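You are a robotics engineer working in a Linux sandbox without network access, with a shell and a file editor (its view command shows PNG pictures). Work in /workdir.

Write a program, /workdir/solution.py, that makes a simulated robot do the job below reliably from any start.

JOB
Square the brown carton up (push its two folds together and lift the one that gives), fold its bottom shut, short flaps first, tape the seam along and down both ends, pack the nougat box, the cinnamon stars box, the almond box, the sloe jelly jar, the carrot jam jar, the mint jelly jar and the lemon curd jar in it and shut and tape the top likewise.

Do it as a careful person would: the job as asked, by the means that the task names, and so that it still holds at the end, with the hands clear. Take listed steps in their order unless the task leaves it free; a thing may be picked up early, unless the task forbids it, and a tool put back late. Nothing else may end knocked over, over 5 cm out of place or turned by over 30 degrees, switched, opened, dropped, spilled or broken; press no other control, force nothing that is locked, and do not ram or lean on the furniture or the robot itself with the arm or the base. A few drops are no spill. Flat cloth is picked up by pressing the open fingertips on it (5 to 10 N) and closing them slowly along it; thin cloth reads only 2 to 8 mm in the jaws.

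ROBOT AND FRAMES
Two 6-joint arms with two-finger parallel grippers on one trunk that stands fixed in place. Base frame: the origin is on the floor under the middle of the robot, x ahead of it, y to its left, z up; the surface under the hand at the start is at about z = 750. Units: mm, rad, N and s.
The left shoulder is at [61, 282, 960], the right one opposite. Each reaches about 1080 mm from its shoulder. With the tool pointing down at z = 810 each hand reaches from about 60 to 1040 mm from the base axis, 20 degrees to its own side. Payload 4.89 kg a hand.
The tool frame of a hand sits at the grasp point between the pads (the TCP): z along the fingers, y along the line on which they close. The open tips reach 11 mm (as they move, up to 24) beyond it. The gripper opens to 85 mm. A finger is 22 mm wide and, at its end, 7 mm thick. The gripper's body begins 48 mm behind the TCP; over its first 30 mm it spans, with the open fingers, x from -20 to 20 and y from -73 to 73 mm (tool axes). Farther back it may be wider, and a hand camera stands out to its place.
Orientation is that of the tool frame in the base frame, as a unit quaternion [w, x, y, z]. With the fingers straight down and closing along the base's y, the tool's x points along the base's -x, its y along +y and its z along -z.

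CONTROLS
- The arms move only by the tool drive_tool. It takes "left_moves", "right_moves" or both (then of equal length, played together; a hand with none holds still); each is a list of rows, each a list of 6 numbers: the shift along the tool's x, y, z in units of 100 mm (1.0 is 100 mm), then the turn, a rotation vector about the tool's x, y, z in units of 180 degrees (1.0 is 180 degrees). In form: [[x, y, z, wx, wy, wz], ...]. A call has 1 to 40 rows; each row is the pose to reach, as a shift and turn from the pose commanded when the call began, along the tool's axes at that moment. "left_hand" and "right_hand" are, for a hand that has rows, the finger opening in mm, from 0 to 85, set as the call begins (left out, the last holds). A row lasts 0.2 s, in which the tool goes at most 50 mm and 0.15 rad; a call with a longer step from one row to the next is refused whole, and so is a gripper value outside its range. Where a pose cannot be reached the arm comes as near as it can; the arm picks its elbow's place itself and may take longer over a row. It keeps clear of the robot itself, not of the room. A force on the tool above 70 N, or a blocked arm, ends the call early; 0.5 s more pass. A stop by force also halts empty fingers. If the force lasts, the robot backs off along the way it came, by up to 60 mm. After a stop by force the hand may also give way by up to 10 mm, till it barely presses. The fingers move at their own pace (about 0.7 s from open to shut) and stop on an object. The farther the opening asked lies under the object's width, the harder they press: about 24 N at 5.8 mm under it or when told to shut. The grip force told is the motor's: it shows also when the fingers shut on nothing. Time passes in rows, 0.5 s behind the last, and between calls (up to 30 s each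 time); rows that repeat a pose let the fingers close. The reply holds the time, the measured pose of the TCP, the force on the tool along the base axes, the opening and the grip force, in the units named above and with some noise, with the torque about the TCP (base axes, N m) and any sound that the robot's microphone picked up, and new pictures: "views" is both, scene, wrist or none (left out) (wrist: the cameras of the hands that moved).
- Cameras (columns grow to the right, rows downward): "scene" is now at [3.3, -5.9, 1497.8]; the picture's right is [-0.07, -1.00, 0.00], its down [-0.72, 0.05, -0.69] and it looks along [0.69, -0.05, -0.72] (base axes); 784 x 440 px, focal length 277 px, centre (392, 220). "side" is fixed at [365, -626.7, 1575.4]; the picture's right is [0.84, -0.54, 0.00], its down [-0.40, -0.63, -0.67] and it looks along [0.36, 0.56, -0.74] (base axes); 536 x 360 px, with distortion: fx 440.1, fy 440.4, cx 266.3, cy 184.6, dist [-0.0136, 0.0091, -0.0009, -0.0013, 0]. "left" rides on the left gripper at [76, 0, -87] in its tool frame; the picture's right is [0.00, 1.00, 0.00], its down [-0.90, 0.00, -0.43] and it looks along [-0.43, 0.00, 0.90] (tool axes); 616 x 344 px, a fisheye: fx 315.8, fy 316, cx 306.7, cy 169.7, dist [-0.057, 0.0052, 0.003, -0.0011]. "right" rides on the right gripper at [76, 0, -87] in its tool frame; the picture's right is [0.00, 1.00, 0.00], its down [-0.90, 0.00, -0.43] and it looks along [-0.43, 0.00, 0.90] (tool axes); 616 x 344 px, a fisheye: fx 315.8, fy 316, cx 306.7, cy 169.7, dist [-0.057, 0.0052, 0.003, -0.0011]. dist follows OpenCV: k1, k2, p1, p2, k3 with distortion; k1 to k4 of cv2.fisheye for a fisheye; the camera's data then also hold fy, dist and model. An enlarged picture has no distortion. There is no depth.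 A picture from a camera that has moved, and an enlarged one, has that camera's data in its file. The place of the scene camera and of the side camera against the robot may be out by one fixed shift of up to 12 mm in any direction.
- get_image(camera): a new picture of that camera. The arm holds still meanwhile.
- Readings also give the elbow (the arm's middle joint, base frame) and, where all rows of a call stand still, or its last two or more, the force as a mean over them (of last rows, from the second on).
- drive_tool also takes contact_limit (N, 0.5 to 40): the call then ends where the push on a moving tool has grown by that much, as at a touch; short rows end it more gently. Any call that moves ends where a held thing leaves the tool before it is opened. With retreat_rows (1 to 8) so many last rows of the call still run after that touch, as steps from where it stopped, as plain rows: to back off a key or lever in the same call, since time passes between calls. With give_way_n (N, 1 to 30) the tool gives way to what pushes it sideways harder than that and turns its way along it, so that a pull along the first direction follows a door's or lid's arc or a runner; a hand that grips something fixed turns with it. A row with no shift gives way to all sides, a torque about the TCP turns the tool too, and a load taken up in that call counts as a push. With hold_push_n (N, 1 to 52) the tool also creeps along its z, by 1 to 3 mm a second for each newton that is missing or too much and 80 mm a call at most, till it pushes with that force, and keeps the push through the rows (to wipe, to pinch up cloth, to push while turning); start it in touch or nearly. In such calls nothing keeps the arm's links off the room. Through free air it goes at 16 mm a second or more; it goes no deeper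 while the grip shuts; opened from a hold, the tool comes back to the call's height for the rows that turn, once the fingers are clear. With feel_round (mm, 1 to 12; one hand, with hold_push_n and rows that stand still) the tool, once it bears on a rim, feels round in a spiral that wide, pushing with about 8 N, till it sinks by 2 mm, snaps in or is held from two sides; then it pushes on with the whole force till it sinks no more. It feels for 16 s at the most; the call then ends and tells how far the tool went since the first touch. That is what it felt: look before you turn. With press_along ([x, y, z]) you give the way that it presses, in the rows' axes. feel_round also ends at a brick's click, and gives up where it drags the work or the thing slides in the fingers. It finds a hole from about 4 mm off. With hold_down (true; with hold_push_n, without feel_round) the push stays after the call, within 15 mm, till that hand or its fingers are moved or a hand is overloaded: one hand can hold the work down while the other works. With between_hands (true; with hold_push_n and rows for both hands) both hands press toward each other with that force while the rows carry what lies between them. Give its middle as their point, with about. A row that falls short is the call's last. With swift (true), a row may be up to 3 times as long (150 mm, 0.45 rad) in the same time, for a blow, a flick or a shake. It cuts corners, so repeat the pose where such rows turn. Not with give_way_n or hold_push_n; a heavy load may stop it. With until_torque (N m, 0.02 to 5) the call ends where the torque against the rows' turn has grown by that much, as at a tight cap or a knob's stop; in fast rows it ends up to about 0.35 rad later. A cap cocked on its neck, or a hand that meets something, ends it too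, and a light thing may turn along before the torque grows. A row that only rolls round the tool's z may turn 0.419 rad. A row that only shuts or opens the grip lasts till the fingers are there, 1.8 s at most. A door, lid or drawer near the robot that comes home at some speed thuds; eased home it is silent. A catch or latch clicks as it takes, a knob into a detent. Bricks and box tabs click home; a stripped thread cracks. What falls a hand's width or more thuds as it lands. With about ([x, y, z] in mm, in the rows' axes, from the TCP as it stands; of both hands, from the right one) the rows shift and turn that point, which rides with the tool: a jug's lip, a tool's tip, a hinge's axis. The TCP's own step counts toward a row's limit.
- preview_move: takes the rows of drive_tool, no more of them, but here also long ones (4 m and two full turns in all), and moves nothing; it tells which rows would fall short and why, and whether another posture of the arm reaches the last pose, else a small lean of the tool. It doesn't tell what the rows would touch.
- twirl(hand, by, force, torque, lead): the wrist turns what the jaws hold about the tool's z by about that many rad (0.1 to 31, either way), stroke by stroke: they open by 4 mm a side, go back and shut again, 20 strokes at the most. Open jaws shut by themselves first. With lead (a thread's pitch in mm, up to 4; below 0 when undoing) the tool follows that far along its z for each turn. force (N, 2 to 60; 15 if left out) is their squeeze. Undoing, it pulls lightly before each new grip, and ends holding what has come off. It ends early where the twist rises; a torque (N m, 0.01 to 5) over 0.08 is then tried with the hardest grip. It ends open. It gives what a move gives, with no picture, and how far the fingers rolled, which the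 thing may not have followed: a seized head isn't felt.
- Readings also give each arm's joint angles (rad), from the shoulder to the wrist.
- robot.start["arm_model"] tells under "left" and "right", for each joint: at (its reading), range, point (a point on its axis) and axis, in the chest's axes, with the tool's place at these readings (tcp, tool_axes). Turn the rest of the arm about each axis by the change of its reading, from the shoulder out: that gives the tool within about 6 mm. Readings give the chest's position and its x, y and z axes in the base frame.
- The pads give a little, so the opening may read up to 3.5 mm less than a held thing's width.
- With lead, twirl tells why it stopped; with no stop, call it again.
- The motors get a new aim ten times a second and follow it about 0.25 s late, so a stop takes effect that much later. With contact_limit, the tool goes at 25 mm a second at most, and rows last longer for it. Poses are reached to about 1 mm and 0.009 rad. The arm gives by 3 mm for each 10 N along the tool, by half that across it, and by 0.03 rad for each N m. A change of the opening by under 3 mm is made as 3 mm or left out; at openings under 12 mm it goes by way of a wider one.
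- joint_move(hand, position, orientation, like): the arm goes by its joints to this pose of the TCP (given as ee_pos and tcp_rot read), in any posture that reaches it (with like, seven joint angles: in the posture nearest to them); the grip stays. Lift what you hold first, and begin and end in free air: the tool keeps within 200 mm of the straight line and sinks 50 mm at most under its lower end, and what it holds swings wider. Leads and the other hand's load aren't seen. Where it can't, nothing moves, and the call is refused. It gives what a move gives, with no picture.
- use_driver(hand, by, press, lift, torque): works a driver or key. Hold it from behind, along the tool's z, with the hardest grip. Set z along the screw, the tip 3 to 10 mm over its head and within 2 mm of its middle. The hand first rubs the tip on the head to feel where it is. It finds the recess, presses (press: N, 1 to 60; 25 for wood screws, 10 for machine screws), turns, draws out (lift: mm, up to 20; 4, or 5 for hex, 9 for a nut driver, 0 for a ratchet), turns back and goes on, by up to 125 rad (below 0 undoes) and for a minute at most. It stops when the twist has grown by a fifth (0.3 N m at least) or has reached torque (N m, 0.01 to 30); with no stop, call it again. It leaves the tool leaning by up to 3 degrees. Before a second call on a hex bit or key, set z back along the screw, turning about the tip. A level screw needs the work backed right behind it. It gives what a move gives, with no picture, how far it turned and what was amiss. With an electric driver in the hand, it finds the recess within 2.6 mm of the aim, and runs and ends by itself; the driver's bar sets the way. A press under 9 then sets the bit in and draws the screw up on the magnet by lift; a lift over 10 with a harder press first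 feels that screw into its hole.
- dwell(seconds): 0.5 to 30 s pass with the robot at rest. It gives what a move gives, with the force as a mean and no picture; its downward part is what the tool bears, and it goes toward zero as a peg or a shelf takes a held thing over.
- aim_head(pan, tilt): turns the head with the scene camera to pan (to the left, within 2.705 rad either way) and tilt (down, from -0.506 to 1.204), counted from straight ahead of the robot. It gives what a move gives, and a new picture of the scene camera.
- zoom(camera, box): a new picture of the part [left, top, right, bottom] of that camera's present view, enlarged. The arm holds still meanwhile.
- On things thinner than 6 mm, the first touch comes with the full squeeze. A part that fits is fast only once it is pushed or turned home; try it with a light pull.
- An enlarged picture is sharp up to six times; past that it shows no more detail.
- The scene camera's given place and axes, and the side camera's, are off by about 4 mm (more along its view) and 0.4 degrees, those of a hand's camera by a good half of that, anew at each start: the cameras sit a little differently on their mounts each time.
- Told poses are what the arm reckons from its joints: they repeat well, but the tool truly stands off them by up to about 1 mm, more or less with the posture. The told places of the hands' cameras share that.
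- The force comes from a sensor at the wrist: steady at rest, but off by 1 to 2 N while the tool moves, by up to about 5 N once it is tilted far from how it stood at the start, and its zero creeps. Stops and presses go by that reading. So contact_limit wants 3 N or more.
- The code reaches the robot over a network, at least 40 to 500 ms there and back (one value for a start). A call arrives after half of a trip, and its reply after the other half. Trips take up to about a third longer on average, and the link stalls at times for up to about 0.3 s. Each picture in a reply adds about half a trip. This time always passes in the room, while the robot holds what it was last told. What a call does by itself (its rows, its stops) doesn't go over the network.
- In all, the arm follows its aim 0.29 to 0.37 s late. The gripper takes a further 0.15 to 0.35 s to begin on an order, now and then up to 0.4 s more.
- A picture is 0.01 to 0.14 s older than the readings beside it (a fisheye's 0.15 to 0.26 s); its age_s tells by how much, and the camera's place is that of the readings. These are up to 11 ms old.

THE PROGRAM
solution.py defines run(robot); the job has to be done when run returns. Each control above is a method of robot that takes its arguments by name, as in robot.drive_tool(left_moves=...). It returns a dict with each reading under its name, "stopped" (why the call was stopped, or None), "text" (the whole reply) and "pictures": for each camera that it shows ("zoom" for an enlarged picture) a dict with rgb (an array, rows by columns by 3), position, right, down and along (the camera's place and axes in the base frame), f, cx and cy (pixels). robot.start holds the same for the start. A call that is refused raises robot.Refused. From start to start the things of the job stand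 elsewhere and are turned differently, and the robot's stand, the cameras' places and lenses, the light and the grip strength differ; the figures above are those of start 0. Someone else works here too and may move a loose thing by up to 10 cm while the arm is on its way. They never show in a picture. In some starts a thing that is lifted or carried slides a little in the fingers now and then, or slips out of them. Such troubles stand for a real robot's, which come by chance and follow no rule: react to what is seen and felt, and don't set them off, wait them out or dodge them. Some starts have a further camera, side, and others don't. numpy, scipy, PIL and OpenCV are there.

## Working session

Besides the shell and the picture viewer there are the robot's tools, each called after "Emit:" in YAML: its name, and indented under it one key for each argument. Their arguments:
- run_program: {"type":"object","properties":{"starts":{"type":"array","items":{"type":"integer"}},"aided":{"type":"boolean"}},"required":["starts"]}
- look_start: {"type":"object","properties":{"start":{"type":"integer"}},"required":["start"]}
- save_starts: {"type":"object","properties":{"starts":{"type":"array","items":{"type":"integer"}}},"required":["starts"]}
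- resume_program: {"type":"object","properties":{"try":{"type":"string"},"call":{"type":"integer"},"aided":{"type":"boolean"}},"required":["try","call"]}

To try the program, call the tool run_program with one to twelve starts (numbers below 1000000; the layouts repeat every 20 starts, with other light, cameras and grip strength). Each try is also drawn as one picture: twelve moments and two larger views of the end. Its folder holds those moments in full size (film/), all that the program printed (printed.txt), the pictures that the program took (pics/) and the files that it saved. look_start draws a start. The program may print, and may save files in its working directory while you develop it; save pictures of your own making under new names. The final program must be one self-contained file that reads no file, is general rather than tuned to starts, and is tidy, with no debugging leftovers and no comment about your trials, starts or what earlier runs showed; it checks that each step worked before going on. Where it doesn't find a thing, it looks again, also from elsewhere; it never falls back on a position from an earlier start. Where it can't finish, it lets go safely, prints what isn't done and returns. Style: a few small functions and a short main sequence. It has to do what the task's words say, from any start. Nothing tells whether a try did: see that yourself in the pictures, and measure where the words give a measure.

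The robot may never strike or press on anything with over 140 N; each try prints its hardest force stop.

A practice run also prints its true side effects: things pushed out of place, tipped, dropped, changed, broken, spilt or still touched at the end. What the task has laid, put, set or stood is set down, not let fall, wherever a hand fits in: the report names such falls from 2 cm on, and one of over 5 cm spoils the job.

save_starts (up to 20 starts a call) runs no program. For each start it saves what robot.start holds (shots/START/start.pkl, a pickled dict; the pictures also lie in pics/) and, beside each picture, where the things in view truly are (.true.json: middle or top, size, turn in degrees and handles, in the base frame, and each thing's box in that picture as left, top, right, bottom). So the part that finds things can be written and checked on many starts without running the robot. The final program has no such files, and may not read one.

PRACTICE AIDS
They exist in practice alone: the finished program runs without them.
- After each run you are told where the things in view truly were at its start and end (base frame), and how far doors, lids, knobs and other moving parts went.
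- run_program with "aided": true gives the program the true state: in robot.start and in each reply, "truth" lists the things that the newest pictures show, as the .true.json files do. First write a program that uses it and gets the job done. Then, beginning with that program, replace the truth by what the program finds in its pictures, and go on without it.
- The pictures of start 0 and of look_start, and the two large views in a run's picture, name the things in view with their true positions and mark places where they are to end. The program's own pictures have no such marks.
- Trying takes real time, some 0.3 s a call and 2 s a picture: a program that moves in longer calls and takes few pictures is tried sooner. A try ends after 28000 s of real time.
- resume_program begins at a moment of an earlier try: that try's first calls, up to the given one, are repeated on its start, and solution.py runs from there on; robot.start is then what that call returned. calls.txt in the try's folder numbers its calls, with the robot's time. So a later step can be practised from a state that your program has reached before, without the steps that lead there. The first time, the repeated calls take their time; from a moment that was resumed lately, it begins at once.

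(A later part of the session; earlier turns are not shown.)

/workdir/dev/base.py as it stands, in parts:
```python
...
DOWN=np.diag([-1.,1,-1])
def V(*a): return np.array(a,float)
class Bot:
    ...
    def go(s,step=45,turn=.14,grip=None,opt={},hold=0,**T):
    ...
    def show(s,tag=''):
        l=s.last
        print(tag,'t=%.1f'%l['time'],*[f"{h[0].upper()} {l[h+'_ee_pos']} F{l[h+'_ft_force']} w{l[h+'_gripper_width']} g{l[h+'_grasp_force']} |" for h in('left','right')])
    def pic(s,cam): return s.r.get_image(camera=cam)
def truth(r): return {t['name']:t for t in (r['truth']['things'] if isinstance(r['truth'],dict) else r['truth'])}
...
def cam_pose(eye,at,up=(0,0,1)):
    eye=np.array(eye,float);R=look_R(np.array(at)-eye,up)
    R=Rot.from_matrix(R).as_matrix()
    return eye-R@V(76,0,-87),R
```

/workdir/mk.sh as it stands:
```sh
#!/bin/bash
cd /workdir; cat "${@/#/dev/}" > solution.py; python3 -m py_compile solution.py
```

```bash
cd /workdir; ls runs/002_start0 runs/002_start0/pics; cat runs/002_start0/calls.txt | cut -c1-200; cat > mont.py <<'E'
import sys,cv2,numpy as np,glob,os
out,cols,W=sys.argv[1],int(sys.argv[2]),int(sys.argv[3])
ims=[]
for f in sys.argv[4:]:
    im=cv2.imread(f);h,w=im.shape[:2]
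    im=cv2.resize(im,(W,int(h*W/w)),interpolation=cv2.INTER_AREA if W<w else cv2.INTER_CUBIC)
    cv2.putText(im,os.path.basename(f)[:-4],(3,14),0,0.5,(0,0,255),1)
    ims.append(im)
rows=[]
for i in range(0,len(ims),cols):
    r=ims[i:i+cols];H=max(x.shape[0] for x in r)
    r=[np.pad(x,((0,H-x.shape[0]),(0,0),(0,0))) for x in r]+[np.zeros((H,W,3),np.uint8)]*(cols-len(r))
    rows.append(np.hstack(r))
cv2.imwrite(out,np.vstack(rows))
E
python3 mont.py v/a.png 2 800 $(ls runs/002_start0/pics/*zoom*.png | sed -n 5,8p); python3 mont.py v/b.png 2 800 $(ls runs/002_start0/pics/*zoom*.png | sed -n '2,4p;9,10p')
```

```text
runs/002_start0:
calls.txt
film
film.png
pics
printed.txt
solution.py

runs/002_start0/pics:
000_left.json
000_left.png
000_right.json
000_right.png
000_scene.json
000_scene.png
000_side.json
000_side.png
002_zoom.json
002_zoom.png
003_zoom.json
003_zoom.png
004_zoom.json
004_zoom.png
005_zoom.json
005_zoom.png
008_right.json
008_right.png
009_zoom.json
009_zoom.png
010_zoom.json
010_zoom.png
011_zoom.json
011_zoom.png
012_zoom.json
012_zoom.png
015_right.json
015_right.png
016_zoom.json
016_zoom.png
017_zoom.json
017_zoom.png
018_right.json
018_right.png
1 2.1 s drive_tool
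2 2.5 s zoom
3 3.1 s zoom
4 3.8 s zoom
5 4.3 s zoom
6 8.8 s drive_tool
7 9.2 s get_image
8 9.8 s zoom
9 10.4 s zoom
10 11.0 s zoom
11 11.6 s zoom
12 17.5 s drive_tool
13 17.9 s get_image
14 18.5 s zoom
15 19.1 s zoom
16 19.7 s get_image
```

View /workdir/v/a.png

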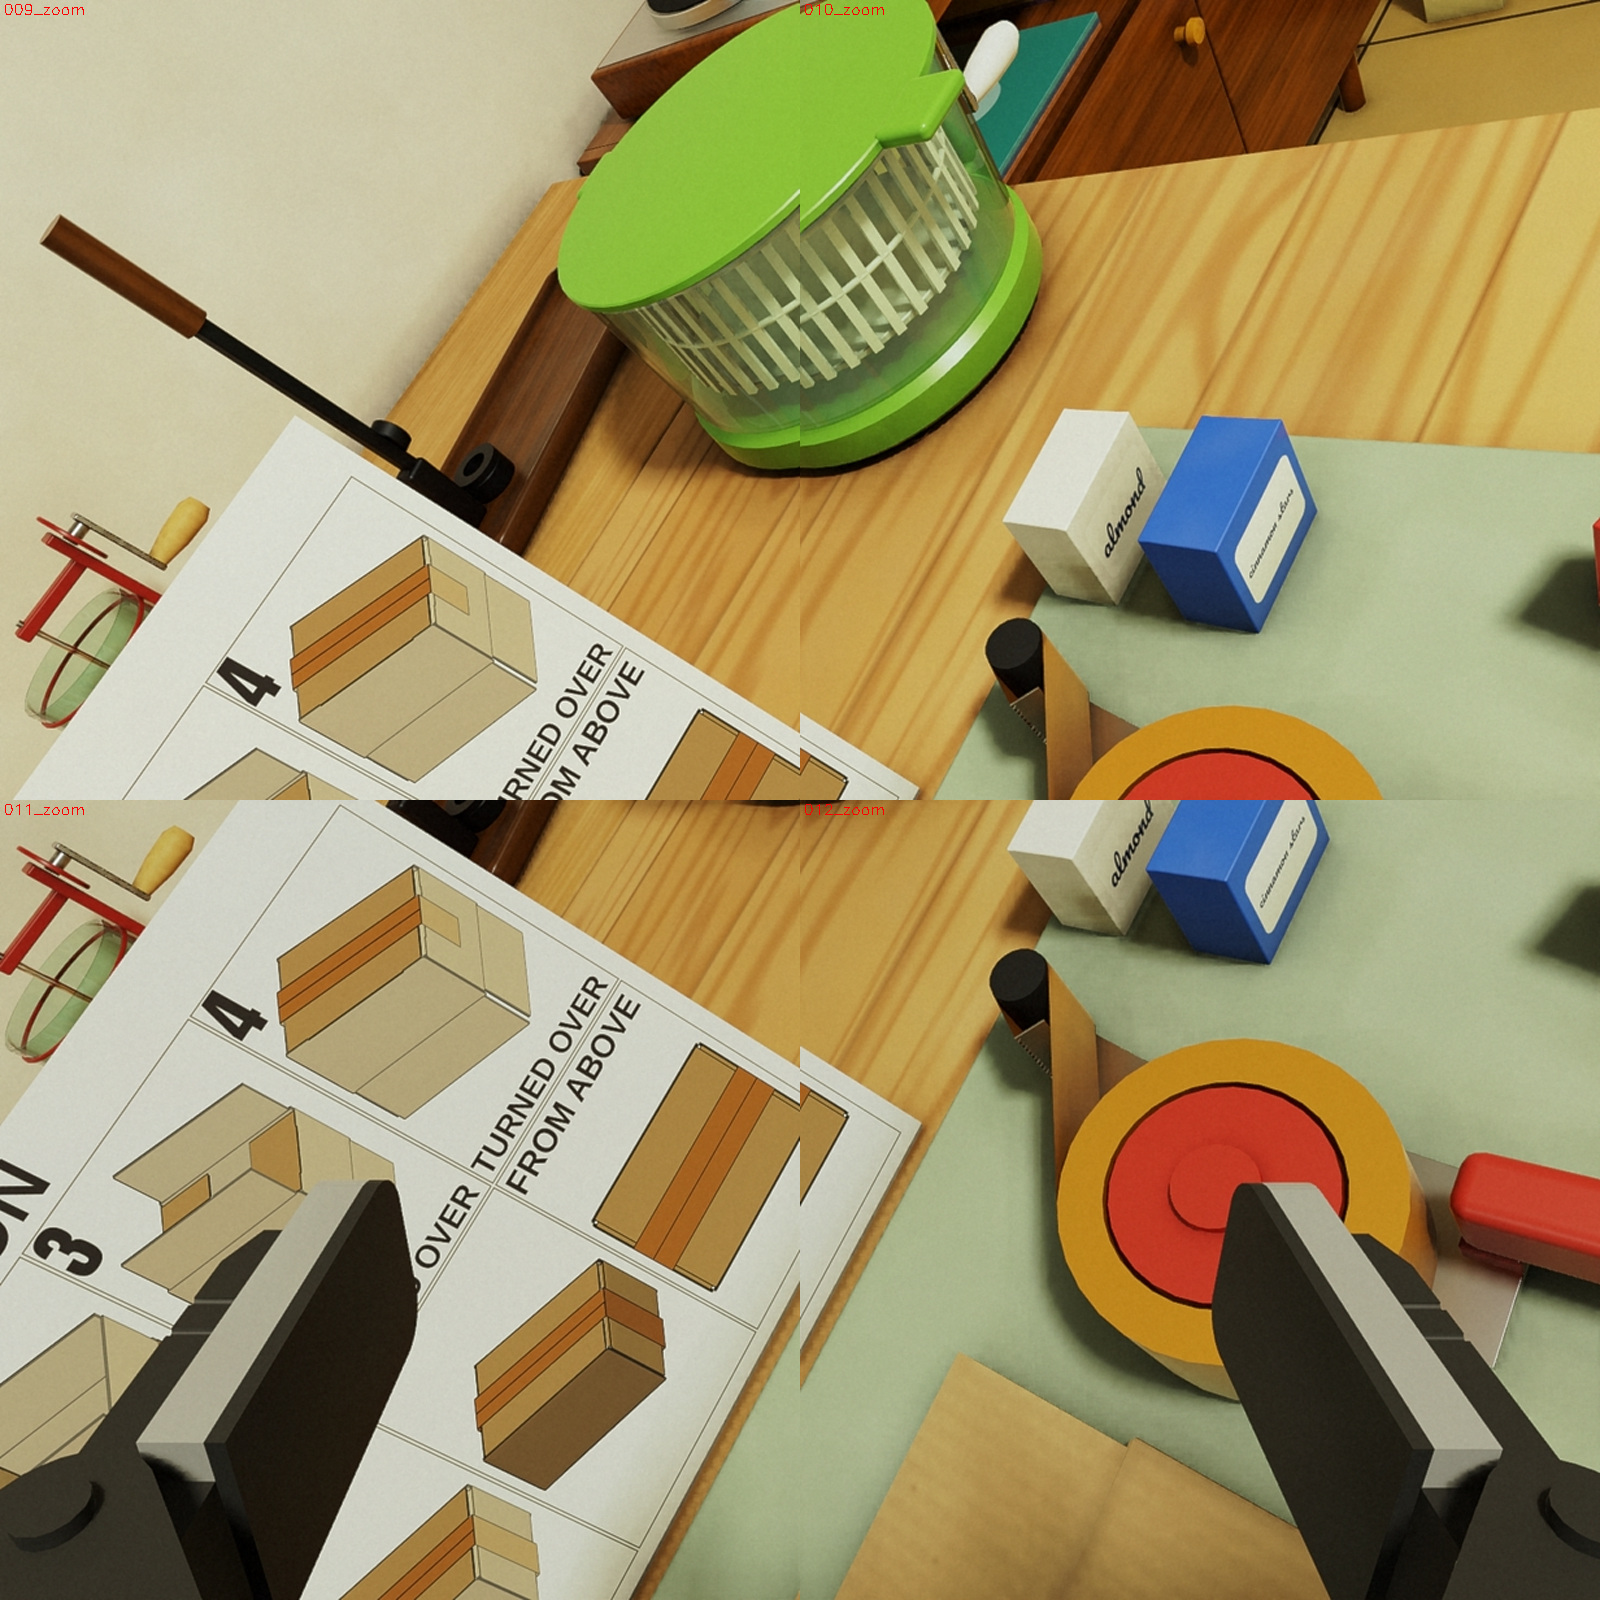

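View /workdir/v/b.png

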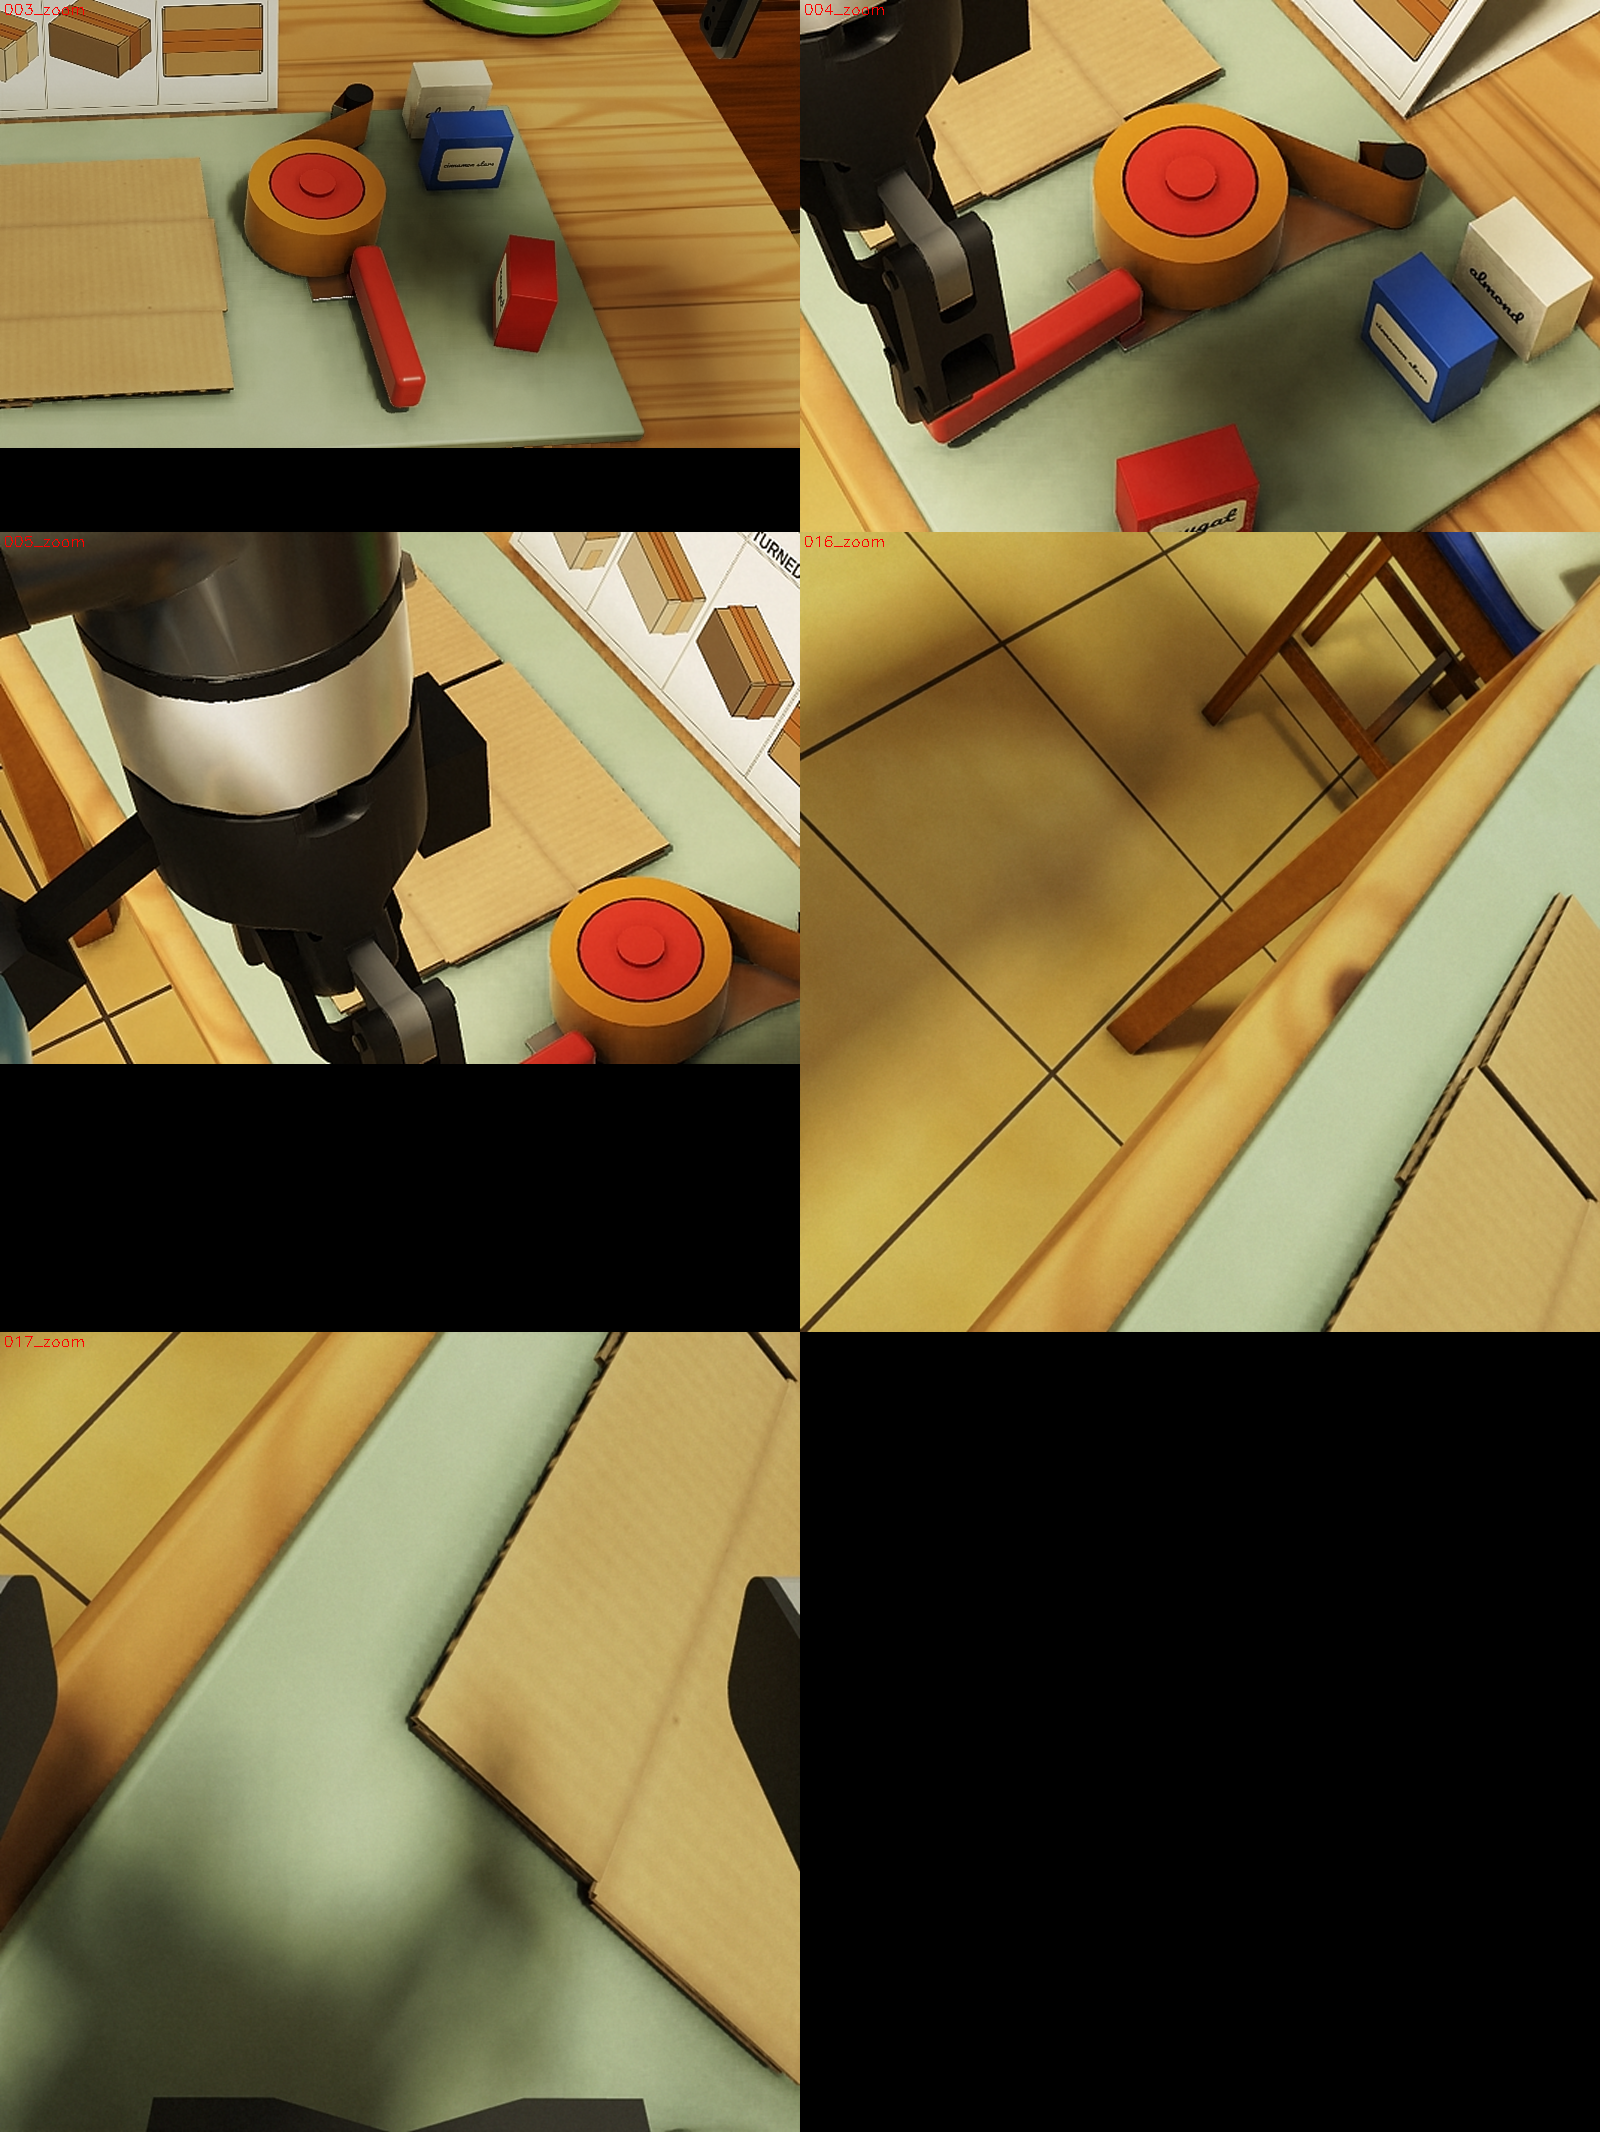

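```bash
cd /workdir; sed -n '2,60p' runs/002_start0/printed.txt | cut -c1-400; python3 -c "
import cv2
for n in ['002','009']: print(cv2.imread('runs/002_start0/pics/%s_zoom.png'%n).shape)"; cat runs/002_start0/pics/009_zoom.json
```

```text
5.50 times; it has an f, cx and cy of its own
 t=8.8 L [449.9, 399.3, 1149.8] F[0.4, -0.6, 0.1] w85.2 g0.0 | R [621.2, -105.9, 1055.8] F[-1.5, 5.0, 2.3] w85.2 g0.2 |
 t=17.5 L [450.0, 399.2, 1149.8] F[0.0, 0.3, 0.5] w85.2 g0.0 | R [467.0, -155.4, 885.1] F[1.2, -0.7, -1.7] w85.2 g0.0 |
taken [{'name': 'brown carton', 'centre': [655.0, 138.0, 764.0], 'size': [210.0, 96.0, 4.0], 'yaw': -90.0, 'tilt': 0, 'foot_top_z': [762.0, 766.0]}, {'name': 'nougat box', 'centre': [594.0, -335.0, 792.0], 'size': [62.0, 34.0, 60.0], 'yaw': 165.0, 'tilt': 0, 'foot_top_z': [762.0, 822.0]}, {'name': 'brown carton inside', 'top': [613.0, 137.0, 838.0], 'size': [198.0, 133.0], 'yaw': -90.0}, {'name': 
(440, 784, 3)
(616, 616, 3)
{"position": [550.3, -109.6, 1146.7], "right": [-0.6813, -0.4834, -0.5497], "down": [-0.2174, 0.8507, -0.4786], "along": [0.699, -0.2065, -0.6848], "f": 806.8, "cx": 606.8, "cy": 518.2, "age_s": 0.193}
```

View /workdir/runs/002_start0/pics/002_zoom.png

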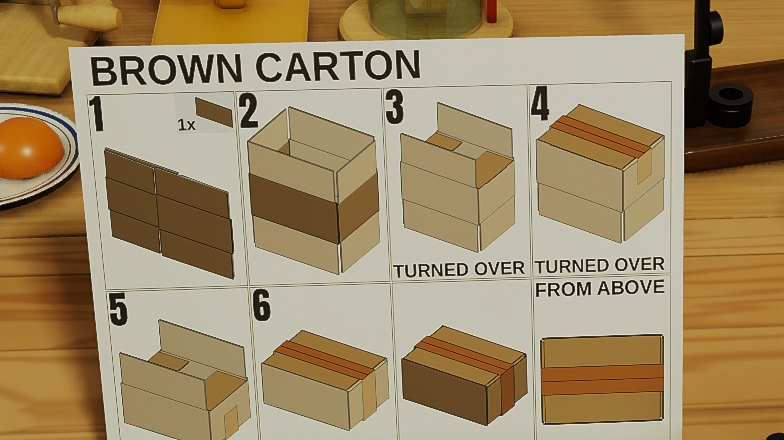

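```bash
cd /workdir; cat > dev/kin.py <<'E'
class Arm:
    def __init__(s,start,h):
        m=start['arm_model'][h]; idx=[0,1,3,4,5,6]
        s.at=np.array(m['at'])[idx]; s.rng=np.array(m['range'])[idx]
        s.pt=np.array(m['point'])[idx]+np.array(start['chest position']); s.ax=np.array(m['axis'])[idx]
        s.ax/=np.linalg.norm(s.ax,axis=1)[:,None]
        s.tcp=np.array(m['tcp'])+np.array(start['chest position']); s.R=Rot.from_matrix(np.array(m['tool_axes']).T).as_matrix()
    def fk(s,q,full=False):
        R=np.eye(3);t=np.zeros(3);P=[];A=[]
        for i in range(6):
            P.append(R@s.pt[i]+t);A.append(R@s.ax[i])
            Q=cv2.Rodrigues(s.ax[i]*(q[i]-s.at[i]))[0]
            t=t+R@(s.pt[i]-Q@s.pt[i]);R=R@Q
        return (R@s.tcp+t,R@s.R,np.array(P),np.array(A)) if full else (R@s.tcp+t,R@s.R)
    def ik(s,p,R,q):
        q=np.array(q,float)
        for it in range(60):
            p1,R1,P,A=s.fk(q,True)
            e=np.r_[(p-p1)/300,Rot.from_matrix(R@R1.T).as_rotvec()]
            if np.linalg.norm(e)<1e-4: break
            J=np.c_[np.cross(A,p1-P)/300,A].T
            d=np.linalg.solve(J.T@J+1e-4*np.eye(6),J.T@e)
            q+=d*min(1,.3/np.abs(d).max())
        return q,np.linalg.norm(e)<1e-3
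    def track(s,path,q):
        out=[]
        for p,R in path:
            q,ok=s.ik(p,R,q); out.append((q.copy(),ok and bool(np.all(q>s.rng[:,0])&np.all(q<s.rng[:,1]))))
        return out
def interp(a,b,n=10):
    w=Rot.from_matrix(a[1].T@b[1]).as_rotvec()
    return [(a[0]+(np.array(b[0])-a[0])*k/n,a[1]@Rot.from_rotvec(w*k/n).as_matrix()) for k in range(1,n+1)]
E
cat > off.py <<'E'
import pickle
exec(open('/workdir/dev/base.py').read()); exec(open('/workdir/dev/kin.py').read())
np.set_printoptions(precision=2,suppress=True,linewidth=150)
S=pickle.load(open('/workdir/shots/0/start.pkl','rb'))
ARM={h:Arm(S,h) for h in('left','right')}
def chk(h,poses,verbose=True):
    a=ARM[h];q=a.at;cur=a.fk(q)
    for P in poses:
        P=(np.array(P[0],float),P[1])
        tr=a.track(interp(cur,P),q);q=tr[-1][0];cur=P
        if verbose: print(h,P[0],'ok' if all(t[1] for t in tr) else 'FAIL',q,'wrist',a.fk(q,True)[2][3:5].round().tolist())
    return q
E
python3 - <<'E'
exec(open('/workdir/off.py').read())
chk('right',[cam_pose([650,-204,1050],[650,-204,760],(-1,0,0)),cam_pose([760,-204,950],[770,-204,760],(-1,0,0)),cam_pose([560,-204,950],[570,-204,760],(-1,0,0))])
print(cam_pose([650,-204,1050],[650,-204,760],(-1,0,0)))
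E
```

```text
right [ 681.14 -204.    938.76] ok [0.11 0.69 1.1  1.35 1.52 0.1 ] wrist [[710.0, -340.0, 1200.0], [696.0, -214.0, 1200.0]]
right [ 796.95 -204.    840.55] ok [0.1  1.05 0.7  1.36 1.53 0.09] wrist [[810.0, -339.0, 1102.0], [797.0, -213.0, 1102.0]]
right [ 596.95 -204.    840.55] ok [0.13 0.58 1.57 1.76 1.52 0.12] wrist [[614.0, -342.0, 1102.0], [598.0, -216.0, 1102.0]]
(array([ 681.14, -204.  ,  938.76]), array([[-0.9 ,  0.  , -0.43],
       [ 0.  ,  1.  ,  0.  ],
       [ 0.43,  0.  , -0.9 ]]))
```

```bash
cd /workdir; cat >> dev/base.py <<'E'
def project(c,P):
    P=np.atleast_2d(np.array(P,float))-np.array(c['position'])
    x,y,z=P@np.array(c['right']),P@np.array(c['down']),P@np.array(c['along'])
    if c.get('model')=='fisheye':
        r=np.hypot(x,y)+1e-9;t=np.arctan2(r,z);k=c['dist']
        s=t*(1+k[0]*t**2+k[1]*t**4+k[2]*t**6+k[3]*t**8)/r
        u,v=x*s,y*s
    else: u,v=x/z,y/z
    return np.c_[c['cx']+c['f']*u,c['cy']+c.get('fy',c['f'])*v]
def ray(c,uv):
    uv=np.atleast_2d(np.array(uv,float))
    x=(uv[:,0]-c['cx'])/c['f'];y=(uv[:,1]-c['cy'])/c.get('fy',c['f']);z=np.ones_like(x)
    if c.get('model')=='fisheye':
        r=np.hypot(x,y)+1e-9;t=r.copy();k=c['dist']
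        for _ in range(12): t=r/(1+k[0]*t**2+k[1]*t**4+k[2]*t**6+k[3]*t**8)
        x,y,z=x/r*np.sin(t),y/r*np.sin(t),np.cos(t)
    d=np.c_[x,y,z]@np.array([c['right'],c['down'],c['along']])
    return d/np.linalg.norm(d,axis=1)[:,None]
def onz(c,uv,z):
    d=ray(c,uv);o=np.array(c['position']);return o+d*((z-o[2])/d[:,2])[:,None]
def zoom_at(b,cam,P,half):
    "zoom on point P, half = half width in mm"
    c=b.pic(cam)['pictures'][cam];H,W=c['rgb'].shape[:2]
    u,v=project(c,P)[0];r=half*c['f']/np.linalg.norm(np.array(P)-c['position'])
    rv=r if cam in('left','right') else r*H/W
    box=[int(max(0,u-r)),int(max(0,v-rv)),int(min(W,u+r)),int(min(H,v+rv))]
    try: return b.r.zoom(camera=cam,box=box)['pictures']['zoom']
    except Exception as e: print('zoom failed',box,e)
E
cat > dev/e1.py <<'E'
def run(robot):
    b=Bot(robot)
    b.go(right=cam_pose([770,-204,1000],[800,-204,760],(-1,0,0)),left=([450,400,1150],DOWN));b.show()
    zoom_at(b,'right',[770,-204,790],60)
    b.go(right=cam_pose([680,-204,1000],[720,-204,760],(-1,0,0)));b.show()
    zoom_at(b,'right',[680,-204,790],80)
    b.go(right=cam_pose([560,-204,1000],[600,-204,760],(-1,0,0)));b.show()
    zoom_at(b,'right',[560,-204,790],80)
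    b.go(right=([700,-100,1000],DOWN))
    b.go(right=cam_pose([790,-40,960],[770,-190,760],(0,1,0)));b.show()
    zoom_at(b,'right',[780,-204,790],50)
    b.go(right=cam_pose([600,-40,960],[600,-190,760],(0,1,0)));b.show()
    zoom_at(b,'right',[580,-204,790],90)
    b.go(right=([700,-200,1000],DOWN))
    b.go(right=cam_pose([790,-330,980],[790,-214,760],(0,-1,0)));b.show()
    zoom_at(b,'right',[780,-204,790],50)
    b.go(right=cam_pose([600,-360,960],[600,-224,760],(0,-1,0)));b.show()
    zoom_at(b,'right',[580,-204,790],90)
    b.go(right=([700,-200,1000],DOWN))
    b.go(right=([600,-100,1000],DOWN),grip={'right':0},hold=4)
    robot.zoom(camera='side',box=[130,0,400,180])
    zoom_at(b,'scene',[600,-100,1080],200)
E
./mk.sh base.py e1.py
```

```text
(no output)
```

Emit:
run_program:
  starts: [0]

```text
start 0: the program ran to its end; ended at 40 s after 28 calls; force stops 0; side effects: none; picture: runs/003_start0/film.png
truly, at the start (base frame, mm): nougat box middle [594.0, -335.0, 792.0], turned 165.0 degrees; brown carton inside top [613.0, 137.0, 838.0], turned -90.0 degrees; cinnamon stars box middle [753.0, -330.0, 792.0], turned -90.0 degrees; almond box middle [819.0, -330.0, 792.0], turned -90.0 degrees; sloe jelly jar middle [831.0, 365.0, 794.0], turned 56.0 degrees; carrot jam jar middle [630.0, 303.0, 794.0], turned -90.0 degrees; mint jelly jar middle [750.0, 404.0, 794.0], turned 24.0 degrees; lemon curd jar middle [631.0, 372.0, 794.0], turned -166.0 degrees; brown carton left bottom flap middle [574.0, 170.0, 770.0], turned to 0.2 degrees (shut 90.0, open 0.0); brown carton left wall middle [655.0, 170.0, 770.0], turned to 2.0 degrees (shut 90.0, open 0.0); brown carton front bottom flap middle [570.0, 138.0, 764.0], turned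 to -0.1 degrees (shut 90.0, open 0.0); brown carton left top flap middle [736.0, 170.0, 770.0], turned to 0.2 degrees (shut 90.0, open 0.0); brown carton front top flap middle [740.0, 138.0, 764.0], turned to -0.1 degrees (shut 90.0, open 0.0); parcel work board middle [665.0, 20.0, 756.0], turned -90.0 degrees; brown carton back bottom flap middle [570.0, -7.0, 773.0], turned to 0.2 degrees (shut 90.0, open 0.0); brown carton back wall middle [655.0, -7.0, 773.0], turned to 178.0 degrees (shut 90.0, open 0.0)
truly, at the end (base frame, mm): nougat box middle [594.0, -335.0, 792.0], turned 165.0 degrees; brown carton inside top [613.0, 137.0, 838.0], turned -90.0 degrees; cinnamon stars box middle [753.0, -330.0, 792.0], turned -90.0 degrees; almond box middle [819.0, -330.0, 792.0], turned -90.0 degrees; sloe jelly jar middle [831.0, 365.0, 794.0], turned 56.0 degrees; carrot jam jar middle [630.0, 303.0, 794.0], turned -90.0 degrees; mint jelly jar middle [750.0, 404.0, 794.0], turned 24.0 degrees; lemon curd jar middle [631.0, 372.0, 794.0], turned -166.0 degrees; brown carton right bottom flap middle [574.0, -40.0, 766.0], turned to -0.2 degrees (shut 90.0, open 0.0); red tape gun middle [659.0, -204.0, 791.0], turned 3.0 degrees; brown carton back bottom flap middle [570.0, -7.0, 773.0], turned to 0.2 degrees (shut 90.0, open 0.0); brown carton right wall middle [655.0, -40.0, 766.0], turned to 2.0 degrees (shut 90.0, open 0.0); brown carton back wall middle [655.0, -7.0, 773.0], turned to 178.0 degrees (shut 90.0, open 0.0); brown carton right top flap middle [736.0, -40.0, 766.0], turned to -0.2 degrees (shut 90.0, open 0.0); parcel work board middle [665.0, 20.0, 756.0], turned -90.0 degrees; brown carton back top flap middle [740.0, -7.0, 773.0], turned to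 0.2 degrees (shut 90.0, open 0.0)
truly, parts that move: brown carton left bottom flap turns from 90 (shut) to 0 (open) degrees: 0.2 at the start, 0.2 to 0.2 on the way, 0.2 at the end; brown carton left wall turns from 90 (shut) to 0 (open) degrees: 2 at the start, 2 to 2 on the way, 2 at the end; brown carton front bottom flap turns from 90 (shut) to 0 (open) degrees: -0.1 at the start, -0.1 to -0.1 on the way, -0.1 at the end; brown carton left top flap turns from 90 (shut) to 0 (open) degrees: 0.2 at the start, 0.2 to 0.2 on the way, 0.2 at the end; brown carton front top flap turns from 90 (shut) to 0 (open) degrees: -0.1 at the start, -0.1 to -0.1 on the way, -0.1 at the end; brown carton back bottom flap turns from 90 (shut) to 0 (open) degrees: 0.2 at the start, 0.2 to 0.2 on the way, 0.2 at the end; brown carton back wall turns from 90 (shut) to 0 (open) degrees: 178 at the start, 178 to 178 on the way, 178 at the end; brown carton right top flap turns from 90 (shut) to 0 (open) degrees: -0.2 at the start, -0.2 to -0.2 on the way, -0.2 at the end
 t=3.1 L [449.1, 399.7, 1149.8] F[0.0, -0.3, 0.5] w85.2 g0.1 | R [814.0, -203.4, 893.6] F[1.4, -1.6, -0.3] w85.2 g0.1 |
 t=5.8 L [449.6, 399.3, 1149.6] F[0.6, -0.5, 0.5] w85.2 g0.0 | R [728.2, -203.9, 894.8] F[1.2, 0.4, -0.9] w85.2 g0.2 |
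 t=8.7 L [449.5, 399.3, 1149.6] F[0.3, -0.3, 0.2] w85.2 g0.0 | R [607.8, -204.0, 894.5] F[1.5, -0.5, -0.2] w85.2 g0.1 |
 t=15.4 L [449.5, 399.4, 1149.7] F[0.2, 0.0, 0.2] w85.2 g0.1 | R [782.8, -131.1, 889.8] F[0.2, -0.6, 0.7] w85.2 g0.2 |
 t=18.7 L [449.5, 399.3, 1149.6] F[-0.2, -0.4, 0.7] w85.2 g0.1 | R [599.2, -131.8, 889.3] F[0.2, 0.5, 1.1] w85.2 g0.1 |
 t=27.0 L [449.4, 399.4, 1149.7] F[-0.2, -0.4, 0.6] w85.2 g0.1 | R [789.6, -250.4, 895.6] F[0.1, -0.4, 1.1] w85.2 g0.0 |
 t=30.2 L [449.4, 399.3, 1149.7] F[-0.1, 0.2, 0.6] w85.2 g0.1 | R [599.5, -271.7, 885.3] F[-0.5, -0.1, 0.7] w85.2 g0.0 |
```

```bash
cd /workdir; python3 mont.py v/a.png 3 520 $(ls runs/003_start0/pics/*zoom*.png); ls runs/003_start0/pics/*zoom*.png
```

```text
runs/003_start0/pics/003_zoom.png
runs/003_start0/pics/007_zoom.png
runs/003_start0/pics/010_zoom.png
runs/003_start0/pics/015_zoom.png
runs/003_start0/pics/019_zoom.png
runs/003_start0/pics/024_zoom.png
runs/003_start0/pics/027_zoom.png
runs/003_start0/pics/031_zoom.png
runs/003_start0/pics/033_zoom.png
```

View /workdir/v/a.png

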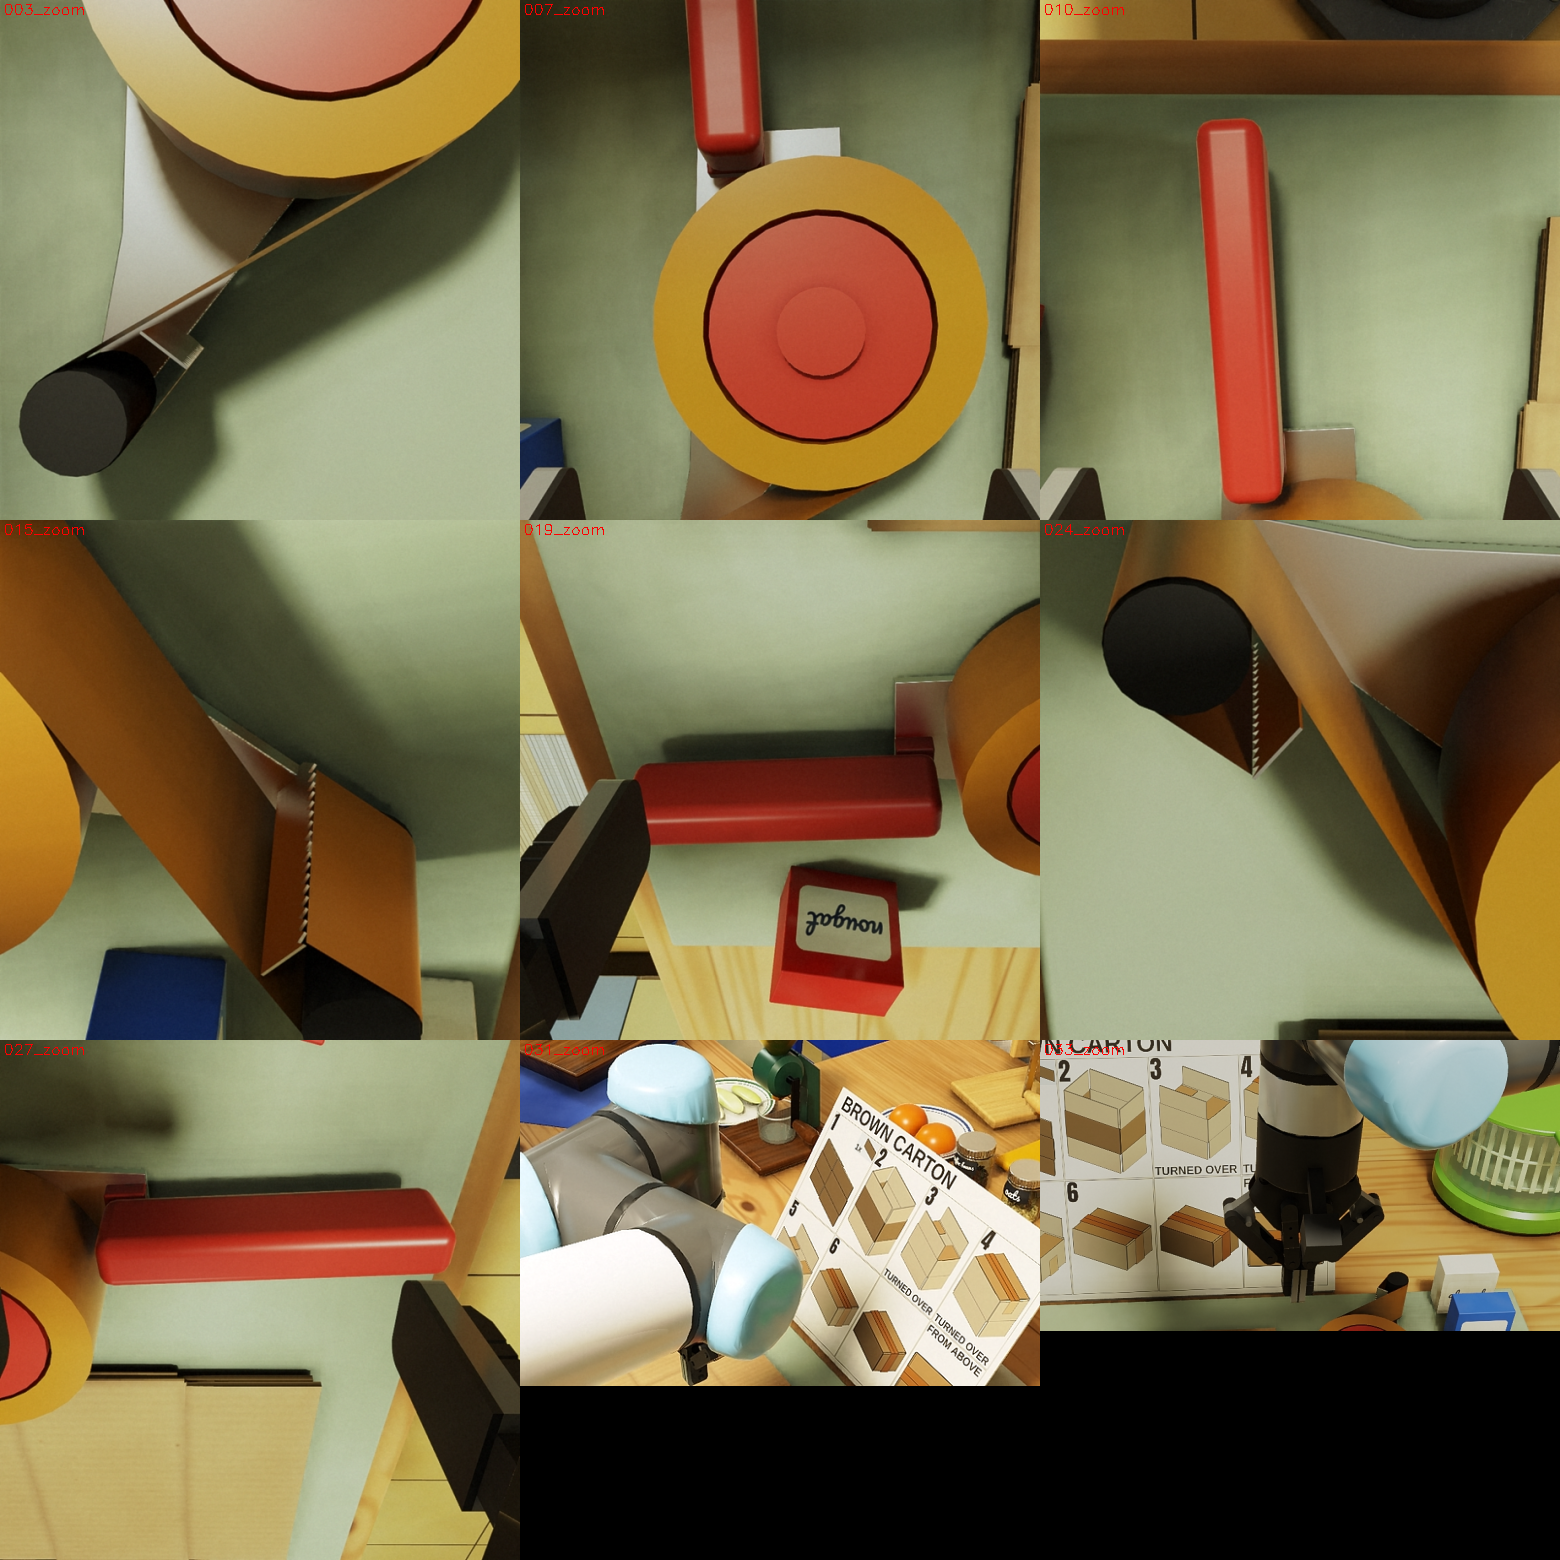

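```bash
cd /workdir; cat >> off.py <<'E'
def cam(f):
    c=json.load(open(f+'.json')); c['rgb']=cv2.imread(f+'.png')[:,:,::-1].copy(); return c
def tri(obs):
    A=np.zeros((3,3));bb=np.zeros(3);L=[]
    for c,uv in obs:
        d=ray(c,uv)[0];M=np.eye(3)-np.outer(d,d);A+=M;bb+=M@np.array(c['position']);L.append((M,np.array(c['position'])))
    p=np.linalg.solve(A,bb);return p,[round(np.linalg.norm(M@(p-o)),1) for M,o in L]
E
python3 - <<'E'
exec(open('/workdir/off.py').read())
C={n:cam('runs/003_start0/pics/%03d_zoom'%n) for n in(3,7,10,15,19,24,27)}
k=616/520
def o(n,u,v): return C[n],(u*k,v*k)
print('roller',tri([o(3,74,422),o(24,138,128)]))
print('blade tip',tri([o(3,186,367),o(24,215,255),o(15,305,424)]))
print('blade base',tri([o(3,141,333),o(24,262,210),o(15,262,454)]))
for n,z,pts in[(3,816,[(20,422),(128,422),(74,369),(74,476)]),(7,815,[(133,322),(468,322),(300,155),(300,491)]),(7,817,[(190,325),(414,325),(300,215),(300,440)]),(10,803,[(157,135),(222,132),(183,490),(243,488),(190,119),(212,502)]),(10,765,[(313,428),(245,431)]),(3,765,[(125,100),(121,240),(103,340),(293,200),(203,348)])]:
    print(n,z,onz(C[n],np.array(pts)*k,z).tolist())
print('handle end',tri([o(10,190,128),o(19,125,305),o(27,410,210)]))
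E
```

```text
roller (array([ 802.26, -246.5 ,  817.72]), [np.float64(0.6), np.float64(0.6)])
blade tip (array([ 790.11, -221.46,  818.1 ]), [np.float64(0.5), np.float64(1.3), np.float64(1.2)])
blade base (array([ 782.24, -231.22,  818.72]), [np.float64(0.5), np.float64(1.4), np.float64(1.0)])
3 816 [[803.2589101913288, -259.14849264948265, 816.0], [803.1764307972254, -234.50126751056666, 816.0], [791.0375859784618, -246.526137622677, 816.0], [815.8330740687156, -247.13665645467958, 816.0]]
7 815 [[692.2945856173103, -245.99589633713617, 815.0], [692.0123808712775, -136.02124589437165, 815.0], [640.0068257349943, -191.8932523479494, 815.0], [750.357450560582, -190.33378565493345, 815.0]]
7 817 [[693.086525570821, -227.03959848027125, 817.0], [692.8993236613958, -154.2386556383574, 817.0], [658.412724381405, -191.77058114684533, 817.0], [731.6020610546154, -190.73627497045348, 817.0]]
10 803 [[510.8472814599756, -238.82808669203632, 803.0], [509.85347084969544, -217.24399050357923, 803.0], [634.3772655046062, -232.66824993290828, 803.0], [633.5382056355371, -210.58844354517467, 803.0], [505.81968637902395, -227.78372896005132, 803.0], [638.9911041325923, -222.05026876959016, 803.0]]
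10 765 [[620.6365026243534, -181.59717677093303, 765.0], [622.054595443761, -210.89707508575873, 765.0]]
3 765 [[721.6155742808013, -242.14143906894557, 765.0], [760.0378004995832, -243.92595544219665, 765.0], [788.4955517780356, -249.60791115468606, 765.0], [748.7175650223247, -195.21042516651298, 765.0], [790.7077372661863, -220.8168488050503, 765.0]]
handle end (array([ 515.01, -227.69,  804.78]), [np.float64(5.7), np.float64(1.5), np.float64(4.8)])
```

```bash
cd /workdir; cat >> dev/base.py <<'E'
KN={}
def st(b,tag='',views='scene',full=False):
    "print the true carton state"
    r=b.r.get_image(camera=views);T=truth(r);KN.update(T)
    b.show(tag)
    s=''
    for n,t in T.items():
        if n.startswith('brown carton'):
            m=''.join(w[0] for w in n.split()[2:]) if 'wall' in n or 'flap' in n else n[6:]
            if 'back' in n: m='K'+m[1:]
            if 'now' in t: s+=f" {m}={t['now']:.0f}"+(f"{[int(x) for x in t['centre']]}" if full or 'wall' in n else '')
            else: s+=f" {m}{[int(x) for x in t.get('centre',t.get('top'))]} y{t['yaw']:.0f} t{t.get('tilt','')}"
        elif 'tape' in n: s+=f" {n}{[int(x) for x in t['centre']]} y{t.get('yaw')} t{t.get('tilt')} h{t.get('handles')}"
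    print('    ',s)
    return T
E
cat > dev/e1.py <<'E'
def run(robot):
    b=Bot(robot)
    b.go(right=([622,-135,850],DOWN),left=([622,260,860],DOWN),grip={'left':0,'right':0},hold=3)
    b.go(right=([622,-135,795],DOWN),left=([622,260,795],DOWN))
    for h in('left','right'):
        b.go(**{h:(b.cmd[h][0]-V(0,0,25),DOWN)},step=2,opt=dict(contact_limit=4));b.show(h)
        b.go(**{h:(b.cmd[h][0]+V(0,0,2),DOWN)},step=2,hold=2);b.show(h)
    b.go(right=(b.cmd['right'][0]+V(0,25,0),DOWN),left=(b.cmd['left'][0]-V(0,25,0),DOWN),step=1,opt=dict(contact_limit=10))
    st(b,'pressed')
    robot.get_image(camera='side')
    p0=b.cmd['right'][0].copy()
    for a in(5,10,20,30,45,60,75,90):
        t=np.radians(a)
        b.go(right=(p0+V(0,145*(np.cos(np.radians(2))-np.cos(t))+2,145*(np.sin(t)-np.sin(np.radians(2)))),DOWN),step=4,hold=2)
        st(b,a)
    robot.get_image(camera='side')
    b.go(right=(b.cmd['right'][0]-V(0,100,0),DOWN),step=10)
    st(b,'free')
    robot.dwell(seconds=10)
    st(b,'free')
E
./mk.sh base.py e1.py
```

```text
(no output)
```

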